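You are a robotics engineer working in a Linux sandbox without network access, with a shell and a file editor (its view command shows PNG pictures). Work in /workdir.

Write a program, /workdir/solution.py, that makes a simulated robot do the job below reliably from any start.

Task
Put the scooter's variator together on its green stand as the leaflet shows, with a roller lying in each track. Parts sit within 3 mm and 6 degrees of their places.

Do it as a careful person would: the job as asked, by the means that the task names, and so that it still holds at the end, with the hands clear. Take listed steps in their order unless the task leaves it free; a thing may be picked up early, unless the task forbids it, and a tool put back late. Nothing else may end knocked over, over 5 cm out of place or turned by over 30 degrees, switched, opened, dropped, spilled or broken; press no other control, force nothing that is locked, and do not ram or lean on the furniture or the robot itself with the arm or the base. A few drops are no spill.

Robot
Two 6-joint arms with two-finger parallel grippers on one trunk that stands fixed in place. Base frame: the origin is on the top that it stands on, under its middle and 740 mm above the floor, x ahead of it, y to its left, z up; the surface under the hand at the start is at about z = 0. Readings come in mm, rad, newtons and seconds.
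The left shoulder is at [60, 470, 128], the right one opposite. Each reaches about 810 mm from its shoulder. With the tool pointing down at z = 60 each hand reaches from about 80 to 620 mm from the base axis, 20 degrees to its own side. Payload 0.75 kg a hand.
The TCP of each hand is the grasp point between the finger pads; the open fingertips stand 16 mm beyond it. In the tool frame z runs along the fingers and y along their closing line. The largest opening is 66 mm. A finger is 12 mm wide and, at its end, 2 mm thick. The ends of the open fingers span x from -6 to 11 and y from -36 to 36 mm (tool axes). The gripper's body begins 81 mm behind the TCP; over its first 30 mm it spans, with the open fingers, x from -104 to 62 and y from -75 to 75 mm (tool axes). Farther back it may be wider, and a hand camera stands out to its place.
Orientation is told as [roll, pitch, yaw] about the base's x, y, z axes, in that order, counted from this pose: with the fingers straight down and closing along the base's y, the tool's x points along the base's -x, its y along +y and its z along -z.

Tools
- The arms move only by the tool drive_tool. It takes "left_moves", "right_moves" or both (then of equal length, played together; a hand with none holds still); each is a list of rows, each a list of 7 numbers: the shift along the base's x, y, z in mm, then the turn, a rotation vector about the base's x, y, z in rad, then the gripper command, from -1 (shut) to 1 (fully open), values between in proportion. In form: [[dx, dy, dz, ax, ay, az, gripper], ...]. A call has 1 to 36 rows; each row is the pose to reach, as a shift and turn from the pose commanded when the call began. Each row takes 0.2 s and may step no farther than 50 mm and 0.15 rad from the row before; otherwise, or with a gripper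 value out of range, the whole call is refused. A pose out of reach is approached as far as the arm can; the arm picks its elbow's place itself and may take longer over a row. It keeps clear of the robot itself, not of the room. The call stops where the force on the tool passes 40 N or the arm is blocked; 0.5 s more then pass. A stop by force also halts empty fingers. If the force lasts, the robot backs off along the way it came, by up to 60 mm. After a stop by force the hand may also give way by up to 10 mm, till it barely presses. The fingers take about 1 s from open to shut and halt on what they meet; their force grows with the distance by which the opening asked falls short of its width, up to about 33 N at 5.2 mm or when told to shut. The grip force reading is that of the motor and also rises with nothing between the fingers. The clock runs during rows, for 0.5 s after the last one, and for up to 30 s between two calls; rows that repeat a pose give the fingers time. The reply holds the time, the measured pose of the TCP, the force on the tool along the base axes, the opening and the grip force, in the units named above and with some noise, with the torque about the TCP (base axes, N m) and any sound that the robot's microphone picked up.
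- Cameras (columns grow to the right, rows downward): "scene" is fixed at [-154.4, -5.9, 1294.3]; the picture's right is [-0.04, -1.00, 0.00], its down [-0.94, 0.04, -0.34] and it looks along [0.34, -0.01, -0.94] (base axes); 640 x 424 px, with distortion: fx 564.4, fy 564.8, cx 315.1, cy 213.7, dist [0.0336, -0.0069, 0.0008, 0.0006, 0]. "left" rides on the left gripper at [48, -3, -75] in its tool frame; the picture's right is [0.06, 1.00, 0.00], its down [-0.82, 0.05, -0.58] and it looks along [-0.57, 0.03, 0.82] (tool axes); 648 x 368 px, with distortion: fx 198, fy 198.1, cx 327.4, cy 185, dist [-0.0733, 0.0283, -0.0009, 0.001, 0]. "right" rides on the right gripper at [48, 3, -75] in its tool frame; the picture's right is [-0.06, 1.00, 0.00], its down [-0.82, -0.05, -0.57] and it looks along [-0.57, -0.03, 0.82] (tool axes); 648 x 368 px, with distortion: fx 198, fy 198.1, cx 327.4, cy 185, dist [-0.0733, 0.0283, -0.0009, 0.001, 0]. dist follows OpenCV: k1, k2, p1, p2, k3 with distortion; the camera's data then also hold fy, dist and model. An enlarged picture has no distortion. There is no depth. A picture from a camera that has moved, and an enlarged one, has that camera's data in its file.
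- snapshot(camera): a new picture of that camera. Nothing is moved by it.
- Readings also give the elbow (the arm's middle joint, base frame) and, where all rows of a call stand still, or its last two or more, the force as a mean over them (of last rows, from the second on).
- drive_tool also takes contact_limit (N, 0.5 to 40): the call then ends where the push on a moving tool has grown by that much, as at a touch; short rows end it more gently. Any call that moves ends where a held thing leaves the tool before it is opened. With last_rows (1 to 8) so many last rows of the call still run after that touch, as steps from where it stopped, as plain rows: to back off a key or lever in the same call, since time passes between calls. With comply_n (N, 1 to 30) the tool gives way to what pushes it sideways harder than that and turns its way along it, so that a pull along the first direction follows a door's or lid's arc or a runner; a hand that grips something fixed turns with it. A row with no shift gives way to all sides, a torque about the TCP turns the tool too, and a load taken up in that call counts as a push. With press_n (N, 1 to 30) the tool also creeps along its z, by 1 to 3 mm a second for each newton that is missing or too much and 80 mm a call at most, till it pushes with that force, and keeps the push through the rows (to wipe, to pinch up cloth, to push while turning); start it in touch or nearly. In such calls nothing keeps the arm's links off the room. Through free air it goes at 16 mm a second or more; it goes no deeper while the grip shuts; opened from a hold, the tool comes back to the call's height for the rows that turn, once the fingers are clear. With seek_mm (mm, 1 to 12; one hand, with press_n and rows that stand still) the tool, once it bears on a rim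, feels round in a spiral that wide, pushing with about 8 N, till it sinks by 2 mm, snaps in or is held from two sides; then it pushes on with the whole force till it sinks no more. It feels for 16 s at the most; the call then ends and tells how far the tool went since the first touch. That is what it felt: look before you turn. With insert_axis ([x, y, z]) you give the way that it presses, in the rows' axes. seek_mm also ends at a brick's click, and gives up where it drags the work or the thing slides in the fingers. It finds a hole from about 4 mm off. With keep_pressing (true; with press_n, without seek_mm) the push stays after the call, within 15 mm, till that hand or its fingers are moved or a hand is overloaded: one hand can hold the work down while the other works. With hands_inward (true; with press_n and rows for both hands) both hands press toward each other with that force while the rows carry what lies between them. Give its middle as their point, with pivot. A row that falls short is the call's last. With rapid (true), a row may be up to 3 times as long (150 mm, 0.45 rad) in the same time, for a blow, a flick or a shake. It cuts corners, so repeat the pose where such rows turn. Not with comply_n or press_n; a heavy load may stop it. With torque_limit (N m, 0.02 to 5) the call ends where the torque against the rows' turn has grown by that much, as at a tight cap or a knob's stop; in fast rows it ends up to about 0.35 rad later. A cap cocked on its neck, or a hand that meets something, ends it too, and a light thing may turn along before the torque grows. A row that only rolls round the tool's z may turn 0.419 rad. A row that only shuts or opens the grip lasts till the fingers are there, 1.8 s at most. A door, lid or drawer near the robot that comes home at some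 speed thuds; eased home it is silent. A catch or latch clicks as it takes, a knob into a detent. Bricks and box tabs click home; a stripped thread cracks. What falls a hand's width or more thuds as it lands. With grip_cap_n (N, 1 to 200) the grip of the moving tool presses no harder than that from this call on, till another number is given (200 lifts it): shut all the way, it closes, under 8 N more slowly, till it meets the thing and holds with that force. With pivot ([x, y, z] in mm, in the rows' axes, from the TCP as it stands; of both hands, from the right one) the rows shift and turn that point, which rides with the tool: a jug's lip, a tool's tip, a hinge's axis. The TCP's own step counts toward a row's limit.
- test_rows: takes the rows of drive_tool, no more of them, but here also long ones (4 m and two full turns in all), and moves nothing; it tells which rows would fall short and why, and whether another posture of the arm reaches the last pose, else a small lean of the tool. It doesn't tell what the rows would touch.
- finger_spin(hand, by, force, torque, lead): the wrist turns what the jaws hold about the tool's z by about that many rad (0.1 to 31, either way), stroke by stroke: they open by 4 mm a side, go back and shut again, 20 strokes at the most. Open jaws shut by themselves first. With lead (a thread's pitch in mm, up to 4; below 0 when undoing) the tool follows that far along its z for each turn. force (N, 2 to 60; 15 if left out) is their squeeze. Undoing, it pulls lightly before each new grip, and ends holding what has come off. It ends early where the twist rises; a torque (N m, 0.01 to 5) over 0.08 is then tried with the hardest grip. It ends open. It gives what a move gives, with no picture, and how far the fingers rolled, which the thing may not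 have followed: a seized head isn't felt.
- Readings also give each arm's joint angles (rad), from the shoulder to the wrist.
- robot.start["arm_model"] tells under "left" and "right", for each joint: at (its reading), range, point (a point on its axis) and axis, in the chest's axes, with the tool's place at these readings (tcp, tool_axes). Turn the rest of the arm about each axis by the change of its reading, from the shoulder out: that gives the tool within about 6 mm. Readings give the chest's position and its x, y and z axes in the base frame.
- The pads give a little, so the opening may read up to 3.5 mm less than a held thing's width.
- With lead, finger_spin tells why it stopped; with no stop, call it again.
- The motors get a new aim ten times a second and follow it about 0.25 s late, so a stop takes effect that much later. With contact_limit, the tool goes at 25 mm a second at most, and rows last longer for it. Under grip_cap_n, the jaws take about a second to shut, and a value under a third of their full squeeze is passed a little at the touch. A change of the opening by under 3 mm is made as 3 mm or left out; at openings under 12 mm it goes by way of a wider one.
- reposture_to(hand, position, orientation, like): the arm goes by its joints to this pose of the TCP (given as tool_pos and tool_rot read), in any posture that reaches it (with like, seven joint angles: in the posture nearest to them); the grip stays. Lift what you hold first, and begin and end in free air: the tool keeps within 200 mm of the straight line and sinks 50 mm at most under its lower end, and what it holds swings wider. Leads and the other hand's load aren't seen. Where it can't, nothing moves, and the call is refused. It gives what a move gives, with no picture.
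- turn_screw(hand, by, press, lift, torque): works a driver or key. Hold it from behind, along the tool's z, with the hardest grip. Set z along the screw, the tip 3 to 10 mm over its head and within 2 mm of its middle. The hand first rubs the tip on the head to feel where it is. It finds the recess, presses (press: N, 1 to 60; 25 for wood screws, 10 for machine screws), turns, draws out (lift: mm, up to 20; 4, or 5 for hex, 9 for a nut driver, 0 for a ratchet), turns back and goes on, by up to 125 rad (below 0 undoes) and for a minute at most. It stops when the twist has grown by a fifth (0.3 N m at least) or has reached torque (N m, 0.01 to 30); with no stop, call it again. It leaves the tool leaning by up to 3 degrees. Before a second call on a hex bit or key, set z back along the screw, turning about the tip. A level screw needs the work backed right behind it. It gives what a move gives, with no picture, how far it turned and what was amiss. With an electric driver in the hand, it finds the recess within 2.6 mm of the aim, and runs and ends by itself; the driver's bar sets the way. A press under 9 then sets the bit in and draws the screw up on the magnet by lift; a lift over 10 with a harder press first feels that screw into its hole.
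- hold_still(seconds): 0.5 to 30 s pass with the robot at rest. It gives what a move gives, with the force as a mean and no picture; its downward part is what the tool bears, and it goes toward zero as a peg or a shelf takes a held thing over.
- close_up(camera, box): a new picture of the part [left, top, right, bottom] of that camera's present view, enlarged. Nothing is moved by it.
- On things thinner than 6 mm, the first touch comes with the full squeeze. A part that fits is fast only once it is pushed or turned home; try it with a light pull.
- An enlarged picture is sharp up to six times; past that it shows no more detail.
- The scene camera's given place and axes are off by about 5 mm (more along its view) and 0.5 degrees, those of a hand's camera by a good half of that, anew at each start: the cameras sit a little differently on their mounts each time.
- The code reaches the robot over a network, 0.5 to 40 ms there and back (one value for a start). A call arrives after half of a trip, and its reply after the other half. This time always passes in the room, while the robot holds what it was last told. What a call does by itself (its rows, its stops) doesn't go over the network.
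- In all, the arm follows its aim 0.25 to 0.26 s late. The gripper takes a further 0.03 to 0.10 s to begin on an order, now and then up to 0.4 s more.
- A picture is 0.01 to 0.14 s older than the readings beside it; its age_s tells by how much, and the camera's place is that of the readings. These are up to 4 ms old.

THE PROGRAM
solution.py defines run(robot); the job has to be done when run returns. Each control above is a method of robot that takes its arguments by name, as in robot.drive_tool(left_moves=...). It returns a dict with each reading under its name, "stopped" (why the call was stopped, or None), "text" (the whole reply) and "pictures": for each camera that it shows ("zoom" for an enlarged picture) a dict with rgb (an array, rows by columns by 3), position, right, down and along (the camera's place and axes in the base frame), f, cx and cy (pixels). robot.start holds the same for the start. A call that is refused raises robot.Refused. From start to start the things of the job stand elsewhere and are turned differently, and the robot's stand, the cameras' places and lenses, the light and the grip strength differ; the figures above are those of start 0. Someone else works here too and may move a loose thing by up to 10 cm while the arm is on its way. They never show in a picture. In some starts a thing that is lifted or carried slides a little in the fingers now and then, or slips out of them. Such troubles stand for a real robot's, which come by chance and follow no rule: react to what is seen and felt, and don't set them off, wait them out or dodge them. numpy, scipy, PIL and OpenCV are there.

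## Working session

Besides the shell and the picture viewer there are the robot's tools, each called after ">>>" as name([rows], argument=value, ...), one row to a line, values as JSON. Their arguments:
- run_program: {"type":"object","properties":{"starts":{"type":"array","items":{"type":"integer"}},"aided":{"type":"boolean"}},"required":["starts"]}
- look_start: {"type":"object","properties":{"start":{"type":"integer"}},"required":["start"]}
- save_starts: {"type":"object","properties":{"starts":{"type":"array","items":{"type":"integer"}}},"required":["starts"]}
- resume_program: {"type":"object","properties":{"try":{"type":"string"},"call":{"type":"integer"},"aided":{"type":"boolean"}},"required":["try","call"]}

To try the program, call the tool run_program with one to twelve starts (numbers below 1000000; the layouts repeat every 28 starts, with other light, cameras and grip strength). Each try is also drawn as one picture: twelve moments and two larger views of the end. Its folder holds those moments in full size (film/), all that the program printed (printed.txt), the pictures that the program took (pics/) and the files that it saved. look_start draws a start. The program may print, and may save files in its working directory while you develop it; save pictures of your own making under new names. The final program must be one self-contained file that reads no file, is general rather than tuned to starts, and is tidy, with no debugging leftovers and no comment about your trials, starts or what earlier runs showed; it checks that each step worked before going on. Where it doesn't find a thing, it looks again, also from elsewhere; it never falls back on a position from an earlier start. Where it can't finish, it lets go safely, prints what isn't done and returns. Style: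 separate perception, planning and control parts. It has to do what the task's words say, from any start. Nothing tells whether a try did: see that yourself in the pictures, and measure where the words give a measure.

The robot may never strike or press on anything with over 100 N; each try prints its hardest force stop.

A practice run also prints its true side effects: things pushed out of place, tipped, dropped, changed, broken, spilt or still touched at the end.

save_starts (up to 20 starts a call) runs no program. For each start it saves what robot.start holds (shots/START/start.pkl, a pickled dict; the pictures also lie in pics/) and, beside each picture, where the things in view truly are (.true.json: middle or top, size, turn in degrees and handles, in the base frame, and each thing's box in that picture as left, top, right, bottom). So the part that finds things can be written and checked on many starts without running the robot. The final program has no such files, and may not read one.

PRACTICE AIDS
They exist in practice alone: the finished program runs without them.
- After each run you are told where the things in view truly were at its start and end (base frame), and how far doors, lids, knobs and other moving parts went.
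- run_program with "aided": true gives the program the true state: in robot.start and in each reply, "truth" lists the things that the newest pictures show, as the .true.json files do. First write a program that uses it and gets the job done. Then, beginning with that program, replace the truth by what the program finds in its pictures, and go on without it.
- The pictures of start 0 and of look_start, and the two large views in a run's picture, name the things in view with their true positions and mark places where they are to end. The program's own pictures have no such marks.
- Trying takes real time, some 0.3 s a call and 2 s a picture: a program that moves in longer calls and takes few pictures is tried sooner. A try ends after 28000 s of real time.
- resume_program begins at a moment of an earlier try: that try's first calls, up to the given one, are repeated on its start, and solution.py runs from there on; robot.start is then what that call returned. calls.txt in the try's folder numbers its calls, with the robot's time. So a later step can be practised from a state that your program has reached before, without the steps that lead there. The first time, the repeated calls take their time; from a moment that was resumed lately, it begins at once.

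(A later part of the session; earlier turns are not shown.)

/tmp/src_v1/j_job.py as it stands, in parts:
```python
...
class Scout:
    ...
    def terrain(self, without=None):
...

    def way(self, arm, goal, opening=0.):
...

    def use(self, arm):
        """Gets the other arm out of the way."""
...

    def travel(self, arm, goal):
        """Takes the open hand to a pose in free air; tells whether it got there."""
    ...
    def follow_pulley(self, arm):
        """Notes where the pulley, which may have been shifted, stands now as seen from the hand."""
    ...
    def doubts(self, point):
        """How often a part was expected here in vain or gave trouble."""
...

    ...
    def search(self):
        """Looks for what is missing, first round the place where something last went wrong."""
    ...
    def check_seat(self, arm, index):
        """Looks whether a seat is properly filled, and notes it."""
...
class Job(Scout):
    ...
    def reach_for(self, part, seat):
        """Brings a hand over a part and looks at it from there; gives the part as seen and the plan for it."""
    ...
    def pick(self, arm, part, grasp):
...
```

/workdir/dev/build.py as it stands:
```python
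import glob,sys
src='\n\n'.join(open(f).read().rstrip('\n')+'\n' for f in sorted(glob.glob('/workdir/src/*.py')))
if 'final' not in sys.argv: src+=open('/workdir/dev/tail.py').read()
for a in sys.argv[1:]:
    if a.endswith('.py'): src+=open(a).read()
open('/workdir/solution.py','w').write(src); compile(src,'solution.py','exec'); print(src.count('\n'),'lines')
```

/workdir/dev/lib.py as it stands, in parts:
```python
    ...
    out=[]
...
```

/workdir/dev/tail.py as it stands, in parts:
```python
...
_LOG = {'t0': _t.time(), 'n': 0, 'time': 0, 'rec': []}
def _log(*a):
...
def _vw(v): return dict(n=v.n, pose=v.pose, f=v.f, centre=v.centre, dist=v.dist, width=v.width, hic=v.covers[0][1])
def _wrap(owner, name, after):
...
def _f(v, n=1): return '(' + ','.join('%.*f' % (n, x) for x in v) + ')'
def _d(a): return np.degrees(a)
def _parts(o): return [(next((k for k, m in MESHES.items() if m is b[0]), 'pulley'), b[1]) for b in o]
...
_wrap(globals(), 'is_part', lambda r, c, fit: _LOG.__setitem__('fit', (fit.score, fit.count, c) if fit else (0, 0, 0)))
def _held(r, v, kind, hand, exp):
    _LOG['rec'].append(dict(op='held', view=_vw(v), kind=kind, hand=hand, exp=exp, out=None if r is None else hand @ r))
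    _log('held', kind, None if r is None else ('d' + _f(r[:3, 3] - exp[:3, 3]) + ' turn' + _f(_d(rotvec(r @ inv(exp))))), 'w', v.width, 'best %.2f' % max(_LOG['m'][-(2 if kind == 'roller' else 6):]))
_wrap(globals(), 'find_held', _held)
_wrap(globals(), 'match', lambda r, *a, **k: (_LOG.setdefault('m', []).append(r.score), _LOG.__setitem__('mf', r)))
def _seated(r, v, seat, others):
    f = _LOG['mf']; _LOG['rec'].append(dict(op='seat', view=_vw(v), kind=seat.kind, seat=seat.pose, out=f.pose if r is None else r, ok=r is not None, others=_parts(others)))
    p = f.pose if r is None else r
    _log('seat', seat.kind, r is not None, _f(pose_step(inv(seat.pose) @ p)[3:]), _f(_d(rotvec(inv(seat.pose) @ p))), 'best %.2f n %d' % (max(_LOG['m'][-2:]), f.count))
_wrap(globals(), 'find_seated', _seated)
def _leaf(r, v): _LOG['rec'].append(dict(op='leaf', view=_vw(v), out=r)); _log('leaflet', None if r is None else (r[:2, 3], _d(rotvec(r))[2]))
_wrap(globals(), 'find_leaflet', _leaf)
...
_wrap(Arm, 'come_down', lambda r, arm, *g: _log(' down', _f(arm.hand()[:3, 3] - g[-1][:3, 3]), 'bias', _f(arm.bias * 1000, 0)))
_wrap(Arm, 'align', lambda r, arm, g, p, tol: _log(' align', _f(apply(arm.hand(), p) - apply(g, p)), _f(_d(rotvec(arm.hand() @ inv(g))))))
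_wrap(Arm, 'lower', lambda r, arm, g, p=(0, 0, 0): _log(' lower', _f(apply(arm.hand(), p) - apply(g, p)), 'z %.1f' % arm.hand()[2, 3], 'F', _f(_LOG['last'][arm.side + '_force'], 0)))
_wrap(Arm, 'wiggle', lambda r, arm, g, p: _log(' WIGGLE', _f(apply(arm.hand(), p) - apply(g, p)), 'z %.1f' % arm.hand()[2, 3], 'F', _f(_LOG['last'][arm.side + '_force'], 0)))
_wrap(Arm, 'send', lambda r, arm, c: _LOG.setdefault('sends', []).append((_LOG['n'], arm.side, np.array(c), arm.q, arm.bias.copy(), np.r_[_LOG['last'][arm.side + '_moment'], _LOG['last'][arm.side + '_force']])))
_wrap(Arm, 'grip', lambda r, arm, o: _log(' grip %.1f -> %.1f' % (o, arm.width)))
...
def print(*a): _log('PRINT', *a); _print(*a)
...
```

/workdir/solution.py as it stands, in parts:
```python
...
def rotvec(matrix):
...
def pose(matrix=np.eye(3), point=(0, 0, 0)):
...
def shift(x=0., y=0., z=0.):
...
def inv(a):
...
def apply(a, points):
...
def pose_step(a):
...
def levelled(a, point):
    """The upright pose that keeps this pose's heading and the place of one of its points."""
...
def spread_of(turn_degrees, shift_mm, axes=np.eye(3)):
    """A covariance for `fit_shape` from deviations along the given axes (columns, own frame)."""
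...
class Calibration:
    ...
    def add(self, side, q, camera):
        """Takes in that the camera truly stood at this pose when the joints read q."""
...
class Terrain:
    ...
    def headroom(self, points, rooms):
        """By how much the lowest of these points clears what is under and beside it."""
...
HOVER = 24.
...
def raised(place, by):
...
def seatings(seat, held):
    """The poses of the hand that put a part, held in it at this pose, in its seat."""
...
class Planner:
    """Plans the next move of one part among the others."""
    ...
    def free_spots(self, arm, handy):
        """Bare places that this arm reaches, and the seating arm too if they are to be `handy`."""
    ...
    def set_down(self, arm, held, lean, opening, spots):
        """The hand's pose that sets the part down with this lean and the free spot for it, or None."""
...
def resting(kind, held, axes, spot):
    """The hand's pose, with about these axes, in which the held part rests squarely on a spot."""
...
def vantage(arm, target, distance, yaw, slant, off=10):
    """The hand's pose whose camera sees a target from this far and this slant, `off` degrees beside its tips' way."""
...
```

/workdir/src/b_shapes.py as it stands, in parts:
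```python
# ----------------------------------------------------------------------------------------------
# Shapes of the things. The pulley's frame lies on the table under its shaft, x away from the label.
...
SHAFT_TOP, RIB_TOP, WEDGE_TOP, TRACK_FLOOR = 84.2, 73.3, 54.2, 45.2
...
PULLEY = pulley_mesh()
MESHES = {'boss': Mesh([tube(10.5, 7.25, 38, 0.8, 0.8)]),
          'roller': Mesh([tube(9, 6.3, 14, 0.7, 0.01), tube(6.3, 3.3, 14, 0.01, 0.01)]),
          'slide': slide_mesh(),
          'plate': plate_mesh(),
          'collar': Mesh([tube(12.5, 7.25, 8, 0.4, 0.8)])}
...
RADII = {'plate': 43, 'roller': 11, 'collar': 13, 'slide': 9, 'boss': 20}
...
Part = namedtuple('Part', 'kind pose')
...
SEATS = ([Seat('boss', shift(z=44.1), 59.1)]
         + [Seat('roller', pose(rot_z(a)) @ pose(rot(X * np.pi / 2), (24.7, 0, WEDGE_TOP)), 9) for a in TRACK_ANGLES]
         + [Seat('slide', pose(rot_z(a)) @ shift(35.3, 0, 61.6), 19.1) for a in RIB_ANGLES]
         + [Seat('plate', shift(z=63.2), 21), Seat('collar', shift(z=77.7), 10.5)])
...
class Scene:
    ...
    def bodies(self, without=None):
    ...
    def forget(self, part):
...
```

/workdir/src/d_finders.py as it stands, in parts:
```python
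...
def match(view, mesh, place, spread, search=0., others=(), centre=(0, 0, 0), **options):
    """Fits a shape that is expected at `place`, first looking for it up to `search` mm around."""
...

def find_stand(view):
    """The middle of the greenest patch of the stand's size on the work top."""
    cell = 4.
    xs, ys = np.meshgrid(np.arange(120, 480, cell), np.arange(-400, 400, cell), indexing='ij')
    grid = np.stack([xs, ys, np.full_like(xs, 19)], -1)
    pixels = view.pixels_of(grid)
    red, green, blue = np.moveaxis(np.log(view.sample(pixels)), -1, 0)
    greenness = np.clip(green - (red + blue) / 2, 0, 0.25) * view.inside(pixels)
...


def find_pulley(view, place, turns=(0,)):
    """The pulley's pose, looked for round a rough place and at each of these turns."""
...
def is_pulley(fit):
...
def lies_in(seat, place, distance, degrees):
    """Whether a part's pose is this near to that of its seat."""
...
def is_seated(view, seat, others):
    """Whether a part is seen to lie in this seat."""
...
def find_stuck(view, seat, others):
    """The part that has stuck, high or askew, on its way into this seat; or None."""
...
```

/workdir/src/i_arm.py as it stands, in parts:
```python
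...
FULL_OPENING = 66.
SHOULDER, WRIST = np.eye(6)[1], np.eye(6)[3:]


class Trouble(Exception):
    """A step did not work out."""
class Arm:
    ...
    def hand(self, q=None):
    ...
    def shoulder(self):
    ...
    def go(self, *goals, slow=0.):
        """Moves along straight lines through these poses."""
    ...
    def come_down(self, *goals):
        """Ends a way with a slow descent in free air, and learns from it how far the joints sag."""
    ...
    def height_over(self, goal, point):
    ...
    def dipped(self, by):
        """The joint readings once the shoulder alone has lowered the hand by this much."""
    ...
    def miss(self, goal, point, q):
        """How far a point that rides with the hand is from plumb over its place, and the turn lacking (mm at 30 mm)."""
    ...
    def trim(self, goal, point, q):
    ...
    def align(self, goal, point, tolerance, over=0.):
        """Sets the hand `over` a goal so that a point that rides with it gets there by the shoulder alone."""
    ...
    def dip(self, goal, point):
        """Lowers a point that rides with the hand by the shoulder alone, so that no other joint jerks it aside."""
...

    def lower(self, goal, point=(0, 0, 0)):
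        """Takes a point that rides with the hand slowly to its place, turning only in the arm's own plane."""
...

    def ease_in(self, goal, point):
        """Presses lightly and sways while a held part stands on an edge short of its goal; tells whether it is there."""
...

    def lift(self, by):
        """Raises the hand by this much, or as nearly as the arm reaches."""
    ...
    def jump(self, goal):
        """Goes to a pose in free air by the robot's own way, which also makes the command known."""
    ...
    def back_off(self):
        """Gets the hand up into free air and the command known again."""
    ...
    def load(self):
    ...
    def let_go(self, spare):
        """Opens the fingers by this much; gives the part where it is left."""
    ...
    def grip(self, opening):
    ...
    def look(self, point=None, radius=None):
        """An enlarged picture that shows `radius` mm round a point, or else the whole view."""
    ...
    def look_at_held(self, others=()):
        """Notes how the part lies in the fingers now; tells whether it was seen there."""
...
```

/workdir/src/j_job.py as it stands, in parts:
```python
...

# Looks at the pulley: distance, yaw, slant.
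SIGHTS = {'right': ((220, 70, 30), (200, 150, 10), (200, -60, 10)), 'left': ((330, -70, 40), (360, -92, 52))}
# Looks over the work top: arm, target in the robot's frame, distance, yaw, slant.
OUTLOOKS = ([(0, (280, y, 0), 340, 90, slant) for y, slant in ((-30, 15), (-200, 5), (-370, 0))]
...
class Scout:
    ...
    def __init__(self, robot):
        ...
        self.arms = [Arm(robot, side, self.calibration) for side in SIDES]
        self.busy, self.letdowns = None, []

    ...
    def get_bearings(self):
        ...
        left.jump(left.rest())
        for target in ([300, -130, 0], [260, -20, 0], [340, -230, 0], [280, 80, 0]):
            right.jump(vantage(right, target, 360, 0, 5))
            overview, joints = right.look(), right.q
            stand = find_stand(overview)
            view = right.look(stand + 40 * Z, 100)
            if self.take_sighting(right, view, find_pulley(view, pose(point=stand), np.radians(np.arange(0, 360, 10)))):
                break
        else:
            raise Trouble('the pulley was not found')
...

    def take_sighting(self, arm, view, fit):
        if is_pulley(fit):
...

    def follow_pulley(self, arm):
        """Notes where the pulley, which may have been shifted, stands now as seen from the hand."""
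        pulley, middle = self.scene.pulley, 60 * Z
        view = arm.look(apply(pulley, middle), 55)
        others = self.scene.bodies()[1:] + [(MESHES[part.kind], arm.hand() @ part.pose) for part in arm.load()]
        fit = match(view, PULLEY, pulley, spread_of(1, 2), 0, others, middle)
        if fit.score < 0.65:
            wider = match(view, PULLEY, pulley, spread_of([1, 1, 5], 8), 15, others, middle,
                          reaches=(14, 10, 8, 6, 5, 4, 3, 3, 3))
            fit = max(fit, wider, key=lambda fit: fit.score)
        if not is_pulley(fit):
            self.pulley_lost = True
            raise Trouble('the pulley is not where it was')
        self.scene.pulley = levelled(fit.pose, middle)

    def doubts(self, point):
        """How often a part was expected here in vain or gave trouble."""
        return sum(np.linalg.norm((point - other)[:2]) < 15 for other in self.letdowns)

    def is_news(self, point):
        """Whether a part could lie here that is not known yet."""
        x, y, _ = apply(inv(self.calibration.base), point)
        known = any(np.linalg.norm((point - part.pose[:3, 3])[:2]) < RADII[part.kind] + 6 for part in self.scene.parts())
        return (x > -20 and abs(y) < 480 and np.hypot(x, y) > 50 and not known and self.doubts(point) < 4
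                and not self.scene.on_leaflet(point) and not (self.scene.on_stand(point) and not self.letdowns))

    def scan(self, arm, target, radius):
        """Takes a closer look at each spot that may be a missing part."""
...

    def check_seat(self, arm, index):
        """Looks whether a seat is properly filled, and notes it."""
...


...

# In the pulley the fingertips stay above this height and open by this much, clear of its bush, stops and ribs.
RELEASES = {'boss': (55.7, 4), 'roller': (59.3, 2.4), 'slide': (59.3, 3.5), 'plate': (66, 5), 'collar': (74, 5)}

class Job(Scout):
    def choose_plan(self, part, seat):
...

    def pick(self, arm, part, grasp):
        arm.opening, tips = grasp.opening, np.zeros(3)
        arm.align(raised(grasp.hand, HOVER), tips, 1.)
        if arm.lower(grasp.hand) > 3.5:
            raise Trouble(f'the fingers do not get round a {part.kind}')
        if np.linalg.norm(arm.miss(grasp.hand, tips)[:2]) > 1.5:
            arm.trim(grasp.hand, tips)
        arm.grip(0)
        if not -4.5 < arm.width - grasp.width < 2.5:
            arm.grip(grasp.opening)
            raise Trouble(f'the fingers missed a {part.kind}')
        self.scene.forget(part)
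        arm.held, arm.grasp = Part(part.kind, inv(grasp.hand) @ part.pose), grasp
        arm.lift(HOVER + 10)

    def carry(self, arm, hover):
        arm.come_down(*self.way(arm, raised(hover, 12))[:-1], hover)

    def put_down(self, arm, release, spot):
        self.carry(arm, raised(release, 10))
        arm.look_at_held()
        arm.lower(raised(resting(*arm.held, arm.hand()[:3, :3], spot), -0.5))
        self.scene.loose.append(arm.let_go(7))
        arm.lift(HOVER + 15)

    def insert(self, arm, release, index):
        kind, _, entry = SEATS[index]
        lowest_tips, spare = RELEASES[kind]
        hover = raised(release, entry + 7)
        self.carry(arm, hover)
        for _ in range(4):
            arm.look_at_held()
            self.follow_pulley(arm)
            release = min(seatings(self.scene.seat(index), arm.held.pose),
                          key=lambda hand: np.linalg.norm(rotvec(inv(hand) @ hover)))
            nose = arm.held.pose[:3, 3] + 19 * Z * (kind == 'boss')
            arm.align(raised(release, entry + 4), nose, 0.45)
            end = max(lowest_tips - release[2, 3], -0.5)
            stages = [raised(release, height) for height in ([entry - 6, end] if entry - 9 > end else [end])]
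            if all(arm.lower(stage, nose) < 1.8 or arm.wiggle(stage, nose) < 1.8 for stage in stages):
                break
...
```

```bash
cd /workdir && cp /tmp/src_v1/b_shapes.py src/b_shapes.py && cat > /tmp/ed.py <<'E'
def sub(f,a,b,n=1):
    f='/workdir/'+f; s=open(f).read(); assert s.count(a)>=1,(f,a[:60]); open(f,'w').write(s.replace(a,b,n))
def cut(f,start,end,new):
    f='/workdir/'+f; s=open(f).read(); i=s.index(start); j=s.index(end,i) if end else len(s); open(f,'w').write(s[:i]+new+s[j:])
E
cp /tmp/ed.py dev/ed.py; cd dev && python - <<'E'
from ed import *
f='src/i_arm.py'
sub(f,"SHOULDER, WRIST = np.eye(6)[1], np.eye(6)[3:]\n","SHOULDER, WRIST, TIPS = np.eye(6)[1], np.eye(6)[3:], np.zeros(3)\n")
sub(f,"def lower(self, goal, point=(0, 0, 0)):","def lower(self, goal, point):")
sub(f,"    def ease_in(self",'''    def touch_down(self, goal):
        """Lowers the fingertips to a goal, urging them on if friction holds them a little short of it."""
        self.lower(goal, TIPS)
        short = self.height_over(goal, TIPS)
        if 1.8 < short < 5:
            self.dip(raised(goal, -0.6 * short), TIPS)

    def ease_in(self''')
f='src/j_job.py'
sub(f,"# Looks over the work top","""# Looks into the pulley: distance, yaw, slant.
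INSPECTIONS = ((135, 50, 0), (135, 140, 12), (135, -30, 12))
# Looks over the work top""")
cut(f,"    def follow_pulley(self","    def doubts(",'''    def follow_pulley(self, arm):
        """Notes where the pulley, which may have been shifted, stands now as seen from the hand."""
        pulley, middle = self.scene.pulley, 60 * Z
        view = arm.look(apply(pulley, middle), 55)
        others = self.scene.bodies()[1:] + [(MESHES[part.kind], arm.hand() @ part.pose) for part in arm.load()]
        fit = match(view, PULLEY, pulley, spread_of(1, 2), 0, others, middle)
        if fit.score < 0.65:
            wider = match(view, PULLEY, pulley, spread_of([1, 1, 5], 8), 15, others, middle,
                          reaches=(14, 10, 8, 6, 5, 4, 3, 3, 3))
            fit = max(fit, wider, key=lambda fit: fit.score)
        self.pulley_lost = not is_pulley(fit)
        if self.pulley_lost:
            raise Trouble('the pulley is not where it was')
        self.scene.pulley = levelled(fit.pose, middle)

    def seek_pulley(self):
        """Looks from high up for the pulley when it has been moved far."""
        arm, base = self.arms[0], self.calibration.base
        for target in [self.scene.pulley[:3, 3], *apply(base, PULLEY_QUARTERS)]:
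            if self.travel(arm, vantage(arm, target, 330, 20, 5)):
                fit = spot_pulley(arm, arm.look(), base)[1]
                if is_pulley(fit):
                    self.scene.pulley, self.pulley_lost = levelled(fit.pose, 60 * Z), False
                    return
        raise Trouble('the pulley was not found again')

''')
sub(f,'''        for target in ([300, -130, 0], [260, -20, 0], [340, -230, 0], [280, 80, 0]):
            right.jump(vantage(right, target, 360, 0, 5))
            overview, joints = right.look(), right.q
            stand = find_stand(overview)
            view = right.look(stand + 40 * Z, 100)
            if self.take_sighting(right, view, find_pulley(view, pose(point=stand), np.radians(np.arange(0, 360, 10)))):
                break
''','''        for target in PULLEY_QUARTERS:
            right.jump(vantage(right, target, 360, 0, 5))
            overview, joints = right.look(), right.q
            if self.take_sighting(right, *self.spot_pulley(right, overview)):
                break
''')
sub(f,"fit = spot_pulley(arm, arm.look(), base)[1]","_, fit = self.spot_pulley(arm, arm.look())")
sub(f,"    def take_sighting(",'''    def spot_pulley(self, arm, overview):
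        """A closer view of the green stand that an overview shows, and the pulley's fit in it."""
        stand = find_stand(overview, self.calibration.base)
        view = arm.look(stand + 40 * Z, 100)
        return view, find_pulley(view, pose(point=stand), np.radians(np.arange(0, 360, 10)))

    def take_sighting(''')
sub(f,"# Looks at the pulley: distance","# Where to look for the pulley, in the robot's frame.\nPULLEY_QUARTERS = ([300, -130, 0], [260, -20, 0], [340, -230, 0], [280, 80, 0])\n# Looks at the pulley: distance")
sub(f,"self.busy, self.letdowns = None, []","self.busy, self.letdowns, self.pulley_lost = None, [], False")
sub('src/d_finders.py',"def find_stand(view):","def find_stand(view, base):")
sub('src/d_finders.py',"grid = np.stack([xs, ys, np.full_like(xs, 19)], -1)","grid = apply(base, np.stack([xs, ys, np.full_like(xs, 19)], -1))")
cut(f,"    def check_seat(self","# -----------------------------------------",'''    def check_seat(self, arm, index, finally_so):
        """Looks whether a seat is filled. If it is not and that is final, notes a part that has stuck there."""
        scene, seat = self.scene, self.scene.seat(index)
        scene.seated.discard(index)
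        view = arm.look(seat.pose[:3, 3], RADII[seat.kind] + 10 + finally_so * seat.entry / 3)
        if is_seated(view, seat, scene.bodies()):
            scene.seated.add(index)
        elif finally_so:
            self.letdowns.append(seat.pose[:3, 3])
            scene.loose += filter(None, [find_stuck(view, seat, scene.bodies())])

    def inspect(self, indices, sights):
        """Checks these seats from one sight after the other (None: from where the hand is) till all are seen filled."""
        arm = self.arms[0]
        for sight in sights:
            if indices and (sight is None or self.travel(arm, vantage(arm, apply(self.scene.pulley, 60 * Z), *sight))):
                self.follow_pulley(arm)
                for index in indices:
                    self.check_seat(arm, index, sight is sights[-1])
                indices = [index for index in indices if index not in self.scene.seated]
        if indices:
            raise Trouble(f'a {SEATS[indices[0]].kind} is not seen in its seat')


''')
cut(f,"# In the pulley the fingertips","class Job",'''# In the pulley the fingertips stay above `lowest_tips` and open by `spare`, clear of its bush, stops and ribs.
# A part has most play if it is aimed `outward` of its seat by so much, as it enters and as it ends.
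Fitting = namedtuple('Fitting', 'lowest_tips spare outward')
FITTINGS = {'boss': Fitting(55.7, 4, (0, 0)), 'roller': Fitting(59.3, 2.4, (0.8, 0.8)),
            'slide': Fitting(59.3, 3.5, (-0.7, 0.2)), 'plate': Fitting(66, 5, (0, 0)), 'collar': Fitting(74, 5, (0, 0))}


''')
cut(f,"    def pick(self",None,'''    def pick(self, arm, part, grasp):
        arm.opening = grasp.opening
        arm.align(raised(grasp.hand, HOVER), TIPS, 1.)
        arm.touch_down(grasp.hand)
        if arm.height_over(grasp.hand, TIPS) > 3.5:
            raise Trouble(f'the fingers do not get round a {part.kind}')
        if np.linalg.norm(arm.miss(grasp.hand, TIPS, arm.q)[:2]) > 1.5:
            arm.trim(grasp.hand, TIPS, arm.q)
        arm.grip(0)
        if not -4.5 < arm.width - grasp.width < 2.5:
            arm.grip(grasp.opening)
            raise Trouble(f'the fingers missed a {part.kind}')
        self.scene.forget(part)
        arm.held, arm.grasp = Part(part.kind, inv(grasp.hand) @ part.pose), grasp
        arm.lift(HOVER + 10)

    def carry(self, arm, hover):
        """Brings the held part to hover somewhere, and looks how it lies in the fingers there."""
        arm.come_down(*self.way(arm, raised(hover, 12))[:-1], hover)
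        if not arm.look_at_held():
            raise Trouble(f'a {arm.held.kind} is not in the hand as it should be')

    def put_down(self, arm, release):
        arm.touch_down(raised(release, -0.5))
        self.scene.loose.append(arm.let_go(7))
        arm.lift(HOVER + 15)

    def relay(self, arm, release, spot):
        self.carry(arm, raised(release, 10))
        self.put_down(arm, resting(*arm.held, arm.hand()[:3, :3], spot))

    def take_aim(self, arm, index, release):
        """The hand's pose, much like `release`, that seats the held part in the pulley as it is seen now."""
        self.follow_pulley(arm)
        return min(seatings(self.scene.seat(index), arm.held.pose),
                   key=lambda hand: np.linalg.norm(rotvec(inv(hand) @ release)))

    def push_home(self, arm, seat, release):
        """Feeds the held part in and lowers it as far as the fingers may go; tells whether it got there."""
        lowest_tips, _, outward = FITTINGS[seat.kind]
        entering, ending = (shift(*by * seat.pose[:3, 0]) @ release for by in outward)
        nose = arm.held.pose[:3, 3] + 19 * Z * (seat.kind == 'boss')
        end = max(lowest_tips - release[2, 3], -0.5)
        entered = raised(entering, seat.entry - 6 if seat.entry - 9 > end else end)
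        arm.align(raised(entering, seat.entry - 1.5), nose, 0.3, 6)
        arm.dip(entered, nose)
        if not arm.ease_in(entered, nose):
            return False
        if seat.entry - 9 > end:
            arm.lower(raised(ending, end), nose)
            if not arm.ease_in(raised(ending, end), nose):
                return False
        arm.look_at_held(self.scene.bodies())
        return lies_in(seat, arm.hand() @ arm.held.pose, max(end, 0) + 3.5, 9)

    def insert(self, arm, release, index):
        kind, place, entry = SEATS[index]
        underside = apply(place, MESHES[kind].vertices)[:, 2].min()
        self.carry(arm, raised(release, SHAFT_TOP + 12 - underside))
        release = self.take_aim(arm, index, release)
        for _ in range(4):
            arm.come_down(raised(release, entry + 4.5))
            if not arm.look_at_held():
                raise Trouble(f'the {kind} is not in the hand as it should be')
            release = self.take_aim(arm, index, release)
            if self.push_home(arm, self.scene.seat(index), release):
                break
            arm.go(raised(arm.hand(), release[2, 3] + entry + 8 - arm.hand()[2, 3]), slow=100)
        else:
            raise Trouble(f'the {kind} does not go in')
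        arm.let_go(FITTINGS[kind].spare)
        arm.go(raised(arm.hand(), 16), raised(arm.hand(), 40))
        self.inspect([index], (None, *INSPECTIONS))

    def advance(self, index):
        """Seats a part, or else turns one or brings it nearer."""
        if self.pulley_lost:
            self.seek_pulley()
        self.search()
        seat = self.scene.seat(index)
        candidates = [part for part in self.scene.loose if part.kind == seat.kind]
        if not candidates:
            raise Trouble(f'no {seat.kind} was found')
        part = min(candidates, key=lambda part: 100 * self.doubts(part.pose[:3, 3])
                   + np.linalg.norm((part.pose[:3, 3] - self.arms[0].shoulder())[:2]))
        part, plan = self.reach_for(part, seat)
        self.pick(plan.arm, part, plan.grasp)
        if plan.spot is None:
            self.insert(plan.arm, plan.release, index)
        else:
            self.relay(plan.arm, plan.release, plan.spot)

    def recover(self):
        """Gets the busy hand empty and into free air."""
        arm = self.busy
        where = arm.hand()[:3, 3]
        arm.back_off()
        if arm.held and arm.width < 5:
            self.letdowns.append(where)
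            arm.held = None
        if arm.held:
            planner = Planner(self.arms, self.terrain(), Part(arm.held.kind, arm.hand() @ arm.held.pose))
            spots = planner.free_spots(arm, True) + planner.free_spots(arm, False)
            ends = (planner.set_down(arm, arm.held.pose, arm.grasp.lean, arm.grasp.opening, spots, drop) for drop in (0, 3, 8))
            release, _ = next(filter(None, ends), (None, None))
            if release is None:
                raise Trouble(f'there is no place to set the {arm.held.kind} down')
            arm.come_down(*self.way(arm, raised(release, 22))[:-1], raised(release, 10))
            self.put_down(arm, release)

    def attempt(self, step, *arguments):
        """Runs a step; tells whether it worked."""
        try:
            step(*arguments)
        except (Trouble, self.robot.Refused) as trouble:
            print('Setback:', trouble)
            return False
        return True

    def assemble(self):
        """Fills the seats in the leaflet's order, and looks over all that the plate will hide before it goes on."""
        setbacks, inspected = [0] * len(SEATS), False
        for _ in range(90):
            index = min(set(range(len(SEATS))) - self.scene.seated, default=None)
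            if index is None or setbacks[index] > 5:
                return
            if SEATS[index].kind == 'plate' and not inspected and not self.pulley_lost:
                worked = inspected = self.attempt(self.inspect, range(index), INSPECTIONS)
            else:
                worked = self.attempt(self.advance, index)
            setbacks[index] += not worked
            if not worked and not any(self.attempt(self.recover) for _ in range(3)):
                return

    def withdraw(self):
        """Lets go, low over whatever is beneath, of a part that is still held, and takes the hand away."""
        arm = self.busy
        if arm and arm.held:
            points = apply(arm.hand() @ arm.held.pose, MESHES[arm.held.kind].vertices)
            self.put_down(arm, raised(arm.hand(), -self.terrain().headroom(points, 0)))
        self.use(None)


def run(robot):
    job = Job(robot)
    if job.attempt(job.get_bearings):
        job.assemble()
    job.attempt(job.withdraw)
    undone = [seat.kind for index, seat in enumerate(SEATS) if index not in job.scene.seated]
    print('Not done; still to be fitted: ' + ', '.join(undone) if undone else 'The variator is put together.')
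''')
f='dev/tail.py'
sub(f,"def _held(r, v, kind, hand, exp):","def _held(r, v, kind, hand, exp, others):")
sub(f,"_log('held', kind,","_log('held' + '@' * bool(others), kind,")
cut(f,"def _seated(","def _leaf(",'''def _seated(r, v, seat, others):
    f = max(_LOG['mfs'][-2:], key=lambda f: f.score); _LOG['rec'].append(dict(op='seat', view=_vw(v), kind=seat.kind, seat=seat.pose, out=f.pose, ok=r, others=_parts(others)))
    _log('seat', seat.kind, r, _f(pose_step(inv(seat.pose) @ f.pose)[3:]), _f(_d(rotvec(inv(seat.pose) @ f.pose))), 'best %.2f n %d' % (f.score, f.count))
_wrap(globals(), 'is_seated', _seated)
_wrap(globals(), 'find_stuck', lambda r, v, seat, o: _log('stuck', r and (_f(pose_step(inv(seat.pose) @ r.pose)[3:]), _f(_d(rotvec(inv(seat.pose) @ r.pose)))), _LOG['fit']))
''')
sub(f,"_LOG.__setitem__('mf', r)))","_LOG.__setitem__('mf', r), _LOG.setdefault('mfs', []).append(r)))")
cut(f,"_wrap(Arm, 'align'","_wrap(Arm, 'send'",'''def _st(name): return lambda r, arm, g, p, *a: _log(' ' + name, _f(apply(arm.hand(), p) - apply(g, p)), 'z %.1f' % arm.hand()[2, 3], 'F', _f(_LOG['last'][arm.side + '_force'], 0))
_wrap(Arm, 'align', lambda r, arm, g, p, tol, over=0: _log(' align', _f(arm.miss(g, p, arm.dipped(arm.height_over(g, p) * (over > 0)))), '%.1f' % arm.height_over(g, p), _f(_d(rotvec(arm.hand() @ inv(g))))))
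_wrap(Arm, 'trim', lambda r, arm, g, p, q: _log(' trim', _f(arm.miss(g, p, np.r_[q[:3], arm.q[3:]]), 2)))
_wrap(Arm, 'lower', _st('lower')); _wrap(Arm, 'dip', _st('dip'))
def _sw(r, arm, q, swing):
    if swing > 0.017: _log(' SWAY', swing, 'z %.1f' % arm.hand()[2, 3], _f((arm.hand() - arm.hand(q))[:3, 3]))
_wrap(Arm, 'sway', _sw)
_wrap(Job, 'push_home', lambda r, job, arm, seat, rel: _log(' HOME', seat.kind, r))
''')
E
cd .. && python dev/build.py && python -m pyflakes solution.py 2>/dev/null | head
```

```text
1880 lines
```

```bash
cd /workdir/dev && python - <<'E'
from ed import *
f='src/j_job.py'
sub(f,'''            raise Trouble(f'no {seat.kind} was found')
''','''            print(f'No loose {seat.kind} is in sight.')
            alike = {k for k, other in enumerate(SEATS) if other.kind == seat.kind}
            return self.inspect(sorted(alike - self.scene.seated), INSPECTIONS)
''')
E
cd .. && python dev/build.py && cd dev && export OMP_NUM_THREADS=1 && (python t_plan.py 4 6 17 > /tmp/p1 2>&1 & python t_plan.py 18 20 27 > /tmp/p2 2>&1; wait; cat /tmp/p1 /tmp/p2)
```

```text
1882 lines
4: b r r r r r-40n r+30 s L s L s p c | 13s
6: b r r r+40 r+30 r+40 L-20 r R-20 s L s L-20 s p c | 13s
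17: b r r r r r+20 L+20 r s L s L s p c | 13s
18: b r r r r r-10 L-20 r R+20 R R+45 s L s R+20 s p c | 20s
20: R+20 b r r+20 L-30 r r+10 L r L-10 r s L s L s p c | 18s
27: R-40 b r r R-30 r r R+45 r r+30 R+10 s L+20 R R+40 s L s p c | 25s
```

>>> run_program(starts=[32,33,34,42,48,49])

```text
start 32: the program ran to its end; ended at 873 s after 491 calls; force stops 0; side effects: none; picture: runs/019_start32/film.png
truly, at the start (base frame, mm): pulley boss middle [160.0, -240.0, 19.0], turned 133.0 degrees; roller weight middle [217.0, -319.0, 18.0], turned -115.0 degrees; roller weight middle [158.0, 5.0, 9.0], turned 89.0 degrees; roller weight middle [235.0, 107.0, 18.0], turned -48.0 degrees; roller weight middle [155.0, 51.0, 9.0], turned -112.0 degrees; roller weight middle [110.0, -177.0, 9.0], turned -31.0 degrees; roller weight middle [347.0, 97.0, 18.0], turned -168.0 degrees; slide piece middle [436.0, -140.0, 17.0], turned 82.0 degrees; slide piece middle [458.0, 64.0, 17.0], turned 40.0 degrees; slide piece middle [361.0, 70.0, 17.0], turned -16.0 degrees; ramp plate middle [310.0, -395.0, 23.0], turned -90.0 degrees; thrust collar middle [434.0, -365.0, 13.0], turned -117.0 degrees; variator pulley middle [325.0, -180.0, 47.0], turned -90.0 degrees; variator job board middle [340.0, -180.0, 15.0], turned -90.0 degrees; leaflet middle [605.0, -207.0, 133.0], turned -89.0 degrees
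truly, at the end (base frame, mm): pulley boss middle [325.0, -180.0, 44.0], turned 118.0 degrees; roller weight middle [325.0, -146.0, 63.0], turned 160.0 degrees; roller weight middle [158.0, 5.0, 9.0], turned 89.0 degrees; roller weight middle [235.0, 107.0, 18.0], turned -48.0 degrees; roller weight middle [155.0, 51.0, 9.0], turned -112.0 degrees; roller weight middle [350.0, -180.0, 54.0], turned 180.0 degrees; roller weight middle [347.0, 97.0, 18.0], turned -168.0 degrees; slide piece middle [436.0, -140.0, 17.0], turned 82.0 degrees; slide piece middle [458.0, 64.0, 17.0], turned 40.0 degrees; slide piece middle [361.0, 70.0, 17.0], turned -15.0 degrees; ramp plate middle [310.0, -395.0, 23.0], turned -90.0 degrees; thrust collar middle [434.0, -365.0, 13.0], turned -117.0 degrees; variator pulley middle [325.0, -180.0, 47.0], turned -90.0 degrees; variator job board middle [340.0, -180.0, 15.0], turned -90.0 degrees; yellow cloth middle [304.0, -678.0, 20.0], its own corners [[371.0, -580.0, 1.0], [299.0, -641.0, 1.0], [166.0, -679.0, 1.0], [406.0, -753.0, 1.0]], 32% lying open; leaflet middle [605.0, -207.0, 133.0], turned -89.0 degrees
Setback: the right arm was stopped: stopped in row 3 (right hand): the held thing left the tool; the commanded pose is now the measured one
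Setback: the right arm was stopped: stopped in row 3 (right hand): the held thing left the tool; the commanded pose is now the measured one
Setback: the roller does not go in
Setback: the roller does not go in
Setback: the roller does not go in
Setback: the roller does not go in
Setback: the roller does not go in
Setback: the roller does not go in
Setback: the right arm was stopped: stopped in row 4 (right hand): the held thing left the tool; the commanded pose is now the measured one
Not done; still to be fitted: roller, roller, roller, roller, roller, slide, slide, slide, plate, collar

start 33: the program ran to its end; ended at 2088 s after 1501 calls; force stops 0; side effects: none; picture: runs/019_start33/film.png
truly, at the start (base frame, mm): pulley boss middle [207.0, -38.0, 28.0], turned -35.0 degrees; roller weight middle [207.0, -202.0, 18.0], turned 140.0 degrees; roller weight middle [253.0, 37.0, 18.0], turned 136.0 degrees; roller weight middle [355.0, 130.0, 18.0], turned 115.0 degrees; roller weight middle [155.0, -92.0, 9.0], turned -153.0 degrees; roller weight middle [164.0, 17.0, 9.0], turned -146.0 degrees; roller weight middle [173.0, 138.0, 7.0], turned -103.0 degrees; slide piece middle [429.0, -212.0, 17.0], turned 47.0 degrees; slide piece middle [405.0, 96.0, 17.0], turned -104.0 degrees; slide piece middle [358.0, 32.0, 17.0], turned 1.0 degrees; ramp plate middle [310.0, -345.0, 23.0], turned -90.0 degrees; thrust collar middle [420.0, -294.0, 13.0], turned 96.0 degrees; variator pulley middle [325.0, -130.0, 47.0], turned -90.0 degrees; variator job board middle [340.0, -130.0, 15.0], turned -90.0 degrees; leaflet middle [621.0, -134.0, 133.0], turned -87.0 degrees
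truly, at the end (base frame, mm): pulley boss middle [325.0, -130.0, 44.0], turned -68.0 degrees; roller weight middle [349.0, -130.0, 54.0], turned 0.0 degrees; roller weight middle [253.0, 37.0, 18.0], turned 136.0 degrees; roller weight middle [355.0, 130.0, 18.0], turned 115.0 degrees; roller weight middle [337.0, -108.0, 54.0], turned -120.0 degrees; roller weight middle [326.0, -258.0, 18.0], turned -110.0 degrees; roller weight middle [173.0, 138.0, 7.0], turned -103.0 degrees; slide piece middle [429.0, -212.0, 17.0], turned 47.0 degrees; slide piece middle [405.0, 96.0, 17.0], turned -104.0 degrees; slide piece middle [358.0, 32.0, 17.0], turned 1.0 degrees; ramp plate middle [310.0, -345.0, 23.0], turned -90.0 degrees; thrust collar middle [420.0, -294.0, 13.0], turned 96.0 degrees; yellow cloth middle [304.0, -627.0, 20.0], its own corners [[372.0, -530.0, 1.0], [299.0, -591.0, 1.0], [166.0, -629.0, 1.0], [406.0, -703.0, 1.0]], 32% lying open; variator pulley middle [325.0, -130.0, 47.0], turned -90.0 degrees; variator job board middle [340.0, -130.0, 15.0], turned -90.0 degrees; leaflet middle [621.0, -134.0, 133.0], turned -87.0 degrees
Setback: the roller does not go in
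Setback: the roller does not go in
Setback: a roller is not where it was
Setback: the roller does not go in
Setback: the roller does not go in
Setback: the roller does not go in
Setback: the roller does not go in
Setback: the roller does not go in
Setback: the roller does not go in
Not done; still to be fitted: roller, roller, roller, roller, slide, slide, slide, plate, collar

start 34: the program ran to its end; ended at 656 s after 394 calls; force stops 0; side effects: none; picture: runs/019_start34/film.png
truly, at the start (base frame, mm): pulley boss middle [220.0, -257.0, 28.0], turned -136.0 degrees; roller weight middle [119.0, 12.0, 9.0], turned 92.0 degrees; roller weight middle [216.0, -64.0, 18.0], turned 50.0 degrees; roller weight middle [247.0, 196.0, 18.0], turned 71.0 degrees; roller weight middle [132.0, -152.0, 9.0], turned -113.0 degrees; roller weight middle [269.0, 144.0, 18.0], turned -90.0 degrees; roller weight middle [263.0, 241.0, 9.0], turned -12.0 degrees; slide piece middle [452.0, 26.0, 17.0], turned 17.0 degrees; slide piece middle [467.0, 238.0, 8.0], turned -69.0 degrees; slide piece middle [388.0, 86.0, 17.0], turned -60.0 degrees; ramp plate middle [310.0, -295.0, 23.0], turned -90.0 degrees; thrust collar middle [404.0, -266.0, 13.0], turned 80.0 degrees; variator pulley middle [325.0, -80.0, 47.0], turned -90.0 degrees; variator job board middle [340.0, -80.0, 15.0], turned -90.0 degrees; leaflet middle [608.0, -33.0, 133.0], turned -86.0 degrees
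truly, at the end (base frame, mm): pulley boss middle [325.0, -80.0, 44.0], turned -142.0 degrees; roller weight middle [119.0, 12.0, 9.0], turned 92.0 degrees; roller weight middle [215.0, -65.0, 18.0], turned 50.0 degrees; roller weight middle [246.0, 194.0, 18.0], turned 71.0 degrees; roller weight middle [379.0, -206.0, 18.0], turned 10.0 degrees; roller weight middle [269.0, 146.0, 18.0], turned -90.0 degrees; roller weight middle [263.0, 241.0, 9.0], turned -12.0 degrees; slide piece middle [452.0, 26.0, 17.0], turned 17.0 degrees; slide piece middle [467.0, 238.0, 8.0], turned -69.0 degrees; slide piece middle [388.0, 86.0, 17.0], turned -60.0 degrees; ramp plate middle [310.0, -295.0, 23.0], turned -90.0 degrees; thrust collar middle [404.0, -266.0, 13.0], turned 80.0 degrees; yellow cloth middle [304.0, -577.0, 20.0], its own corners [[372.0, -480.0, 1.0], [299.0, -541.0, 1.0], [166.0, -579.0, 1.0], [406.0, -653.0, 1.0]], 32% lying open; variator pulley middle [325.0, -80.0, 47.0], turned -90.0 degrees; variator job board middle [340.0, -80.0, 15.0], turned -90.0 degrees
Setback: the roller does not go in
Setback: the roller does not go in
Setback: the roller does not go in
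Setback: the roller does not go in
Setback: the roller does not go in
Setback: the roller does not go in
Not done; still to be fitted: roller, roller, roller, roller, roller, roller, slide, slide, slide, plate, collar

start 42: the program ran to its end; ended at 1404 s after 1013 calls; force stops 0; side effects: none; picture: runs/019_start42/film.png
truly, at the start (base frame, mm): pulley boss middle [155.0, -262.0, 19.0], turned 58.0 degrees; roller weight middle [183.0, -82.0, 9.0], turned 115.0 degrees; roller weight middle [126.0, 98.0, 9.0], turned -16.0 degrees; roller weight middle [280.0, 146.0, 18.0], turned -114.0 degrees; roller weight middle [185.0, 73.0, 9.0], turned 178.0 degrees; roller weight middle [315.0, 65.0, 18.0], turned -90.0 degrees; roller weight middle [342.0, 155.0, 18.0], turned 34.0 degrees; slide piece middle [451.0, -40.0, 17.0], turned -39.0 degrees; slide piece middle [442.0, 255.0, 8.0], turned -120.0 degrees; slide piece middle [484.0, 124.0, 6.0], turned -100.0 degrees; ramp plate middle [310.0, -345.0, 23.0], turned -90.0 degrees; thrust collar middle [410.0, -291.0, 13.0], turned 52.0 degrees; variator pulley middle [325.0, -130.0, 47.0], turned -90.0 degrees; variator job board middle [340.0, -130.0, 15.0], turned -90.0 degrees; leaflet middle [613.0, -152.0, 133.0], turned -87.0 degrees
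truly, at the end (base frame, mm): pulley boss middle [325.0, -130.0, 44.0], turned 29.0 degrees; roller weight middle [349.0, -130.0, 54.0], turned 0.0 degrees; roller weight middle [126.0, 98.0, 9.0], turned -16.0 degrees; roller weight middle [279.0, 144.0, 18.0], turned -114.0 degrees; roller weight middle [324.0, -259.0, 18.0], turned -141.0 degrees; roller weight middle [315.0, 65.0, 18.0], turned -90.0 degrees; roller weight middle [341.0, 154.0, 18.0], turned 34.0 degrees; slide piece middle [451.0, -40.0, 17.0], turned -39.0 degrees; slide piece middle [442.0, 255.0, 8.0], turned -120.0 degrees; slide piece middle [484.0, 124.0, 6.0], turned -100.0 degrees; ramp plate middle [310.0, -345.0, 23.0], turned -90.0 degrees; thrust collar middle [410.0, -291.0, 13.0], turned 52.0 degrees; yellow cloth middle [304.0, -628.0, 20.0], its own corners [[371.0, -530.0, 1.0], [299.0, -591.0, 1.0], [166.0, -629.0, 1.0], [406.0, -703.0, 1.0]], 32% lying open; variator pulley middle [325.0, -130.0, 47.0], turned -90.0 degrees; variator job board middle [340.0, -130.0, 15.0], turned -90.0 degrees; leaflet middle [613.0, -152.0, 133.0], turned -87.0 degrees
Setback: the roller does not go in
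Setback: the roller does not go in
Setback: the roller does not go in
Setback: the roller does not go in
Setback: the roller does not go in
Setback: the roller does not go in
Not done; still to be fitted: roller, roller, roller, roller, roller, slide, slide, slide, plate, collar

start 48: the program ran to its end; ended at 770 s after 427 calls; force stops 0; side effects: none; picture: runs/019_start48/film.png
truly, at the start (base frame, mm): pulley boss middle [84.0, -30.0, 19.0], turned -77.0 degrees; roller weight middle [46.0, 65.0, 9.0], turned -149.0 degrees; roller weight middle [156.0, 91.0, 18.0], turned -89.0 degrees; roller weight middle [249.0, 207.0, 18.0], turned -165.0 degrees; roller weight middle [159.0, -172.0, 18.0], turned 25.0 degrees; roller weight middle [113.0, 33.0, 9.0], turned -51.0 degrees; roller weight middle [170.0, 193.0, 18.0], turned -168.0 degrees; slide piece middle [405.0, -74.0, 17.0], turned 176.0 degrees; slide piece middle [421.0, 104.0, 17.0], turned -62.0 degrees; slide piece middle [369.0, 82.0, 17.0], turned 157.0 degrees; ramp plate middle [260.0, -295.0, 23.0], turned -90.0 degrees; thrust collar middle [405.0, -219.0, 13.0], turned 28.0 degrees; variator pulley middle [275.0, -80.0, 47.0], turned -90.0 degrees; variator job board middle [290.0, -80.0, 15.0], turned -90.0 degrees; leaflet middle [552.0, -26.0, 133.0], turned -93.0 degrees
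truly, at the end (base frame, mm): pulley boss middle [275.0, -80.0, 44.0], turned -80.0 degrees; roller weight middle [46.0, 65.0, 9.0], turned -149.0 degrees; roller weight middle [156.0, 91.0, 18.0], turned -89.0 degrees; roller weight middle [249.0, 206.0, 18.0], turned -165.0 degrees; roller weight middle [274.0, -205.0, 18.0], turned 21.0 degrees; roller weight middle [113.0, 33.0, 9.0], turned -51.0 degrees; roller weight middle [170.0, 193.0, 18.0], turned -168.0 degrees; slide piece middle [405.0, -74.0, 17.0], turned 176.0 degrees; slide piece middle [421.0, 104.0, 17.0], turned -62.0 degrees; slide piece middle [369.0, 82.0, 17.0], turned 157.0 degrees; ramp plate middle [260.0, -295.0, 23.0], turned -90.0 degrees; thrust collar middle [405.0, -219.0, 13.0], turned 28.0 degrees; yellow cloth middle [254.0, -578.0, 20.0], its own corners [[321.0, -480.0, 1.0], [249.0, -541.0, 1.0], [116.0, -579.0, 1.0], [356.0, -653.0, 1.0]], 32% lying open; variator pulley middle [275.0, -80.0, 47.0], turned -90.0 degrees; variator job board middle [290.0, -80.0, 15.0], turned -90.0 degrees
Setback: the roller does not go in
Setback: the roller does not go in
Setback: the roller does not go in
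Setback: the right arm was stopped: stopped in row 10 (right hand): the held thing left the tool; the commanded pose is now the measured one
Setback: the roller does not go in
Setback: the roller does not go in
Setback: the roller does not go in
Not done; still to be fitted: roller, roller, roller, roller, roller, roller, slide, slide, slide, plate, collar

start 49: the program ran to its end; ended at 1338 s after 732 calls; force stops 0; side effects: none; picture: runs/019_start49/film.png
truly, at the start (base frame, mm): pulley boss middle [173.0, -40.0, 10.0], turned -90.0 degrees; roller weight middle [210.0, -177.0, 18.0], turned -44.0 degrees; roller weight middle [186.0, 7.0, 7.0], turned 126.0 degrees; roller weight middle [294.0, 157.0, 18.0], turned 149.0 degrees; roller weight middle [133.0, -195.0, 9.0], turned -105.0 degrees; roller weight middle [292.0, -23.0, 18.0], turned -106.0 degrees; roller weight middle [254.0, 157.0, 18.0], turned 65.0 degrees; slide piece middle [349.0, -255.0, 17.0], turned 69.0 degrees; slide piece middle [488.0, 190.0, 8.0], turned -140.0 degrees; slide piece middle [385.0, 218.0, 8.0], turned 147.0 degrees; ramp plate middle [310.0, -345.0, 23.0], turned -90.0 degrees; thrust collar middle [455.0, -192.0, 13.0], turned 92.0 degrees; variator pulley middle [325.0, -130.0, 47.0], turned -90.0 degrees; variator job board middle [340.0, -130.0, 15.0], turned -90.0 degrees; leaflet middle [611.0, -164.0, 133.0], turned -95.0 degrees
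truly, at the end (base frame, mm): pulley boss middle [325.0, -130.0, 44.0], turned -44.0 degrees; roller weight middle [350.0, -130.0, 54.0], turned 180.0 degrees; roller weight middle [337.0, -108.0, 54.0], turned 60.0 degrees; roller weight middle [294.0, 157.0, 18.0], turned 149.0 degrees; roller weight middle [412.0, -251.0, 18.0], turned -148.0 degrees; roller weight middle [409.0, -310.0, 18.0], turned -125.0 degrees; roller weight middle [254.0, 157.0, 18.0], turned 65.0 degrees; slide piece middle [349.0, -255.0, 17.0], turned 69.0 degrees; slide piece middle [488.0, 190.0, 8.0], turned -140.0 degrees; slide piece middle [385.0, 218.0, 8.0], turned 147.0 degrees; ramp plate middle [310.0, -345.0, 23.0], turned -90.0 degrees; thrust collar middle [455.0, -192.0, 13.0], turned 92.0 degrees; yellow cloth middle [304.0, -628.0, 20.0], its own corners [[371.0, -530.0, 1.0], [299.0, -591.0, 1.0], [166.0, -629.0, 1.0], [406.0, -703.0, 1.0]], 32% lying open; variator pulley middle [325.0, -130.0, 47.0], turned -90.0 degrees; variator job board middle [340.0, -130.0, 15.0], turned -90.0 degrees; leaflet middle [611.0, -164.0, 133.0], turned -95.0 degrees
Setback: the roller does not go in
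Setback: the roller does not go in
Setback: the roller does not go in
Setback: the roller does not go in
Setback: a roller is not where it was
Setback: the roller does not go in
Setback: the roller does not go in
Setback: the roller does not go in
Setback: the roller does not go in
Setback: the roller does not go in
Setback: the roller does not go in
Setback: the roller does not go in
Not done; still to be fitted: roller, roller, roller, roller, slide, slide, slide, plate, collar
```

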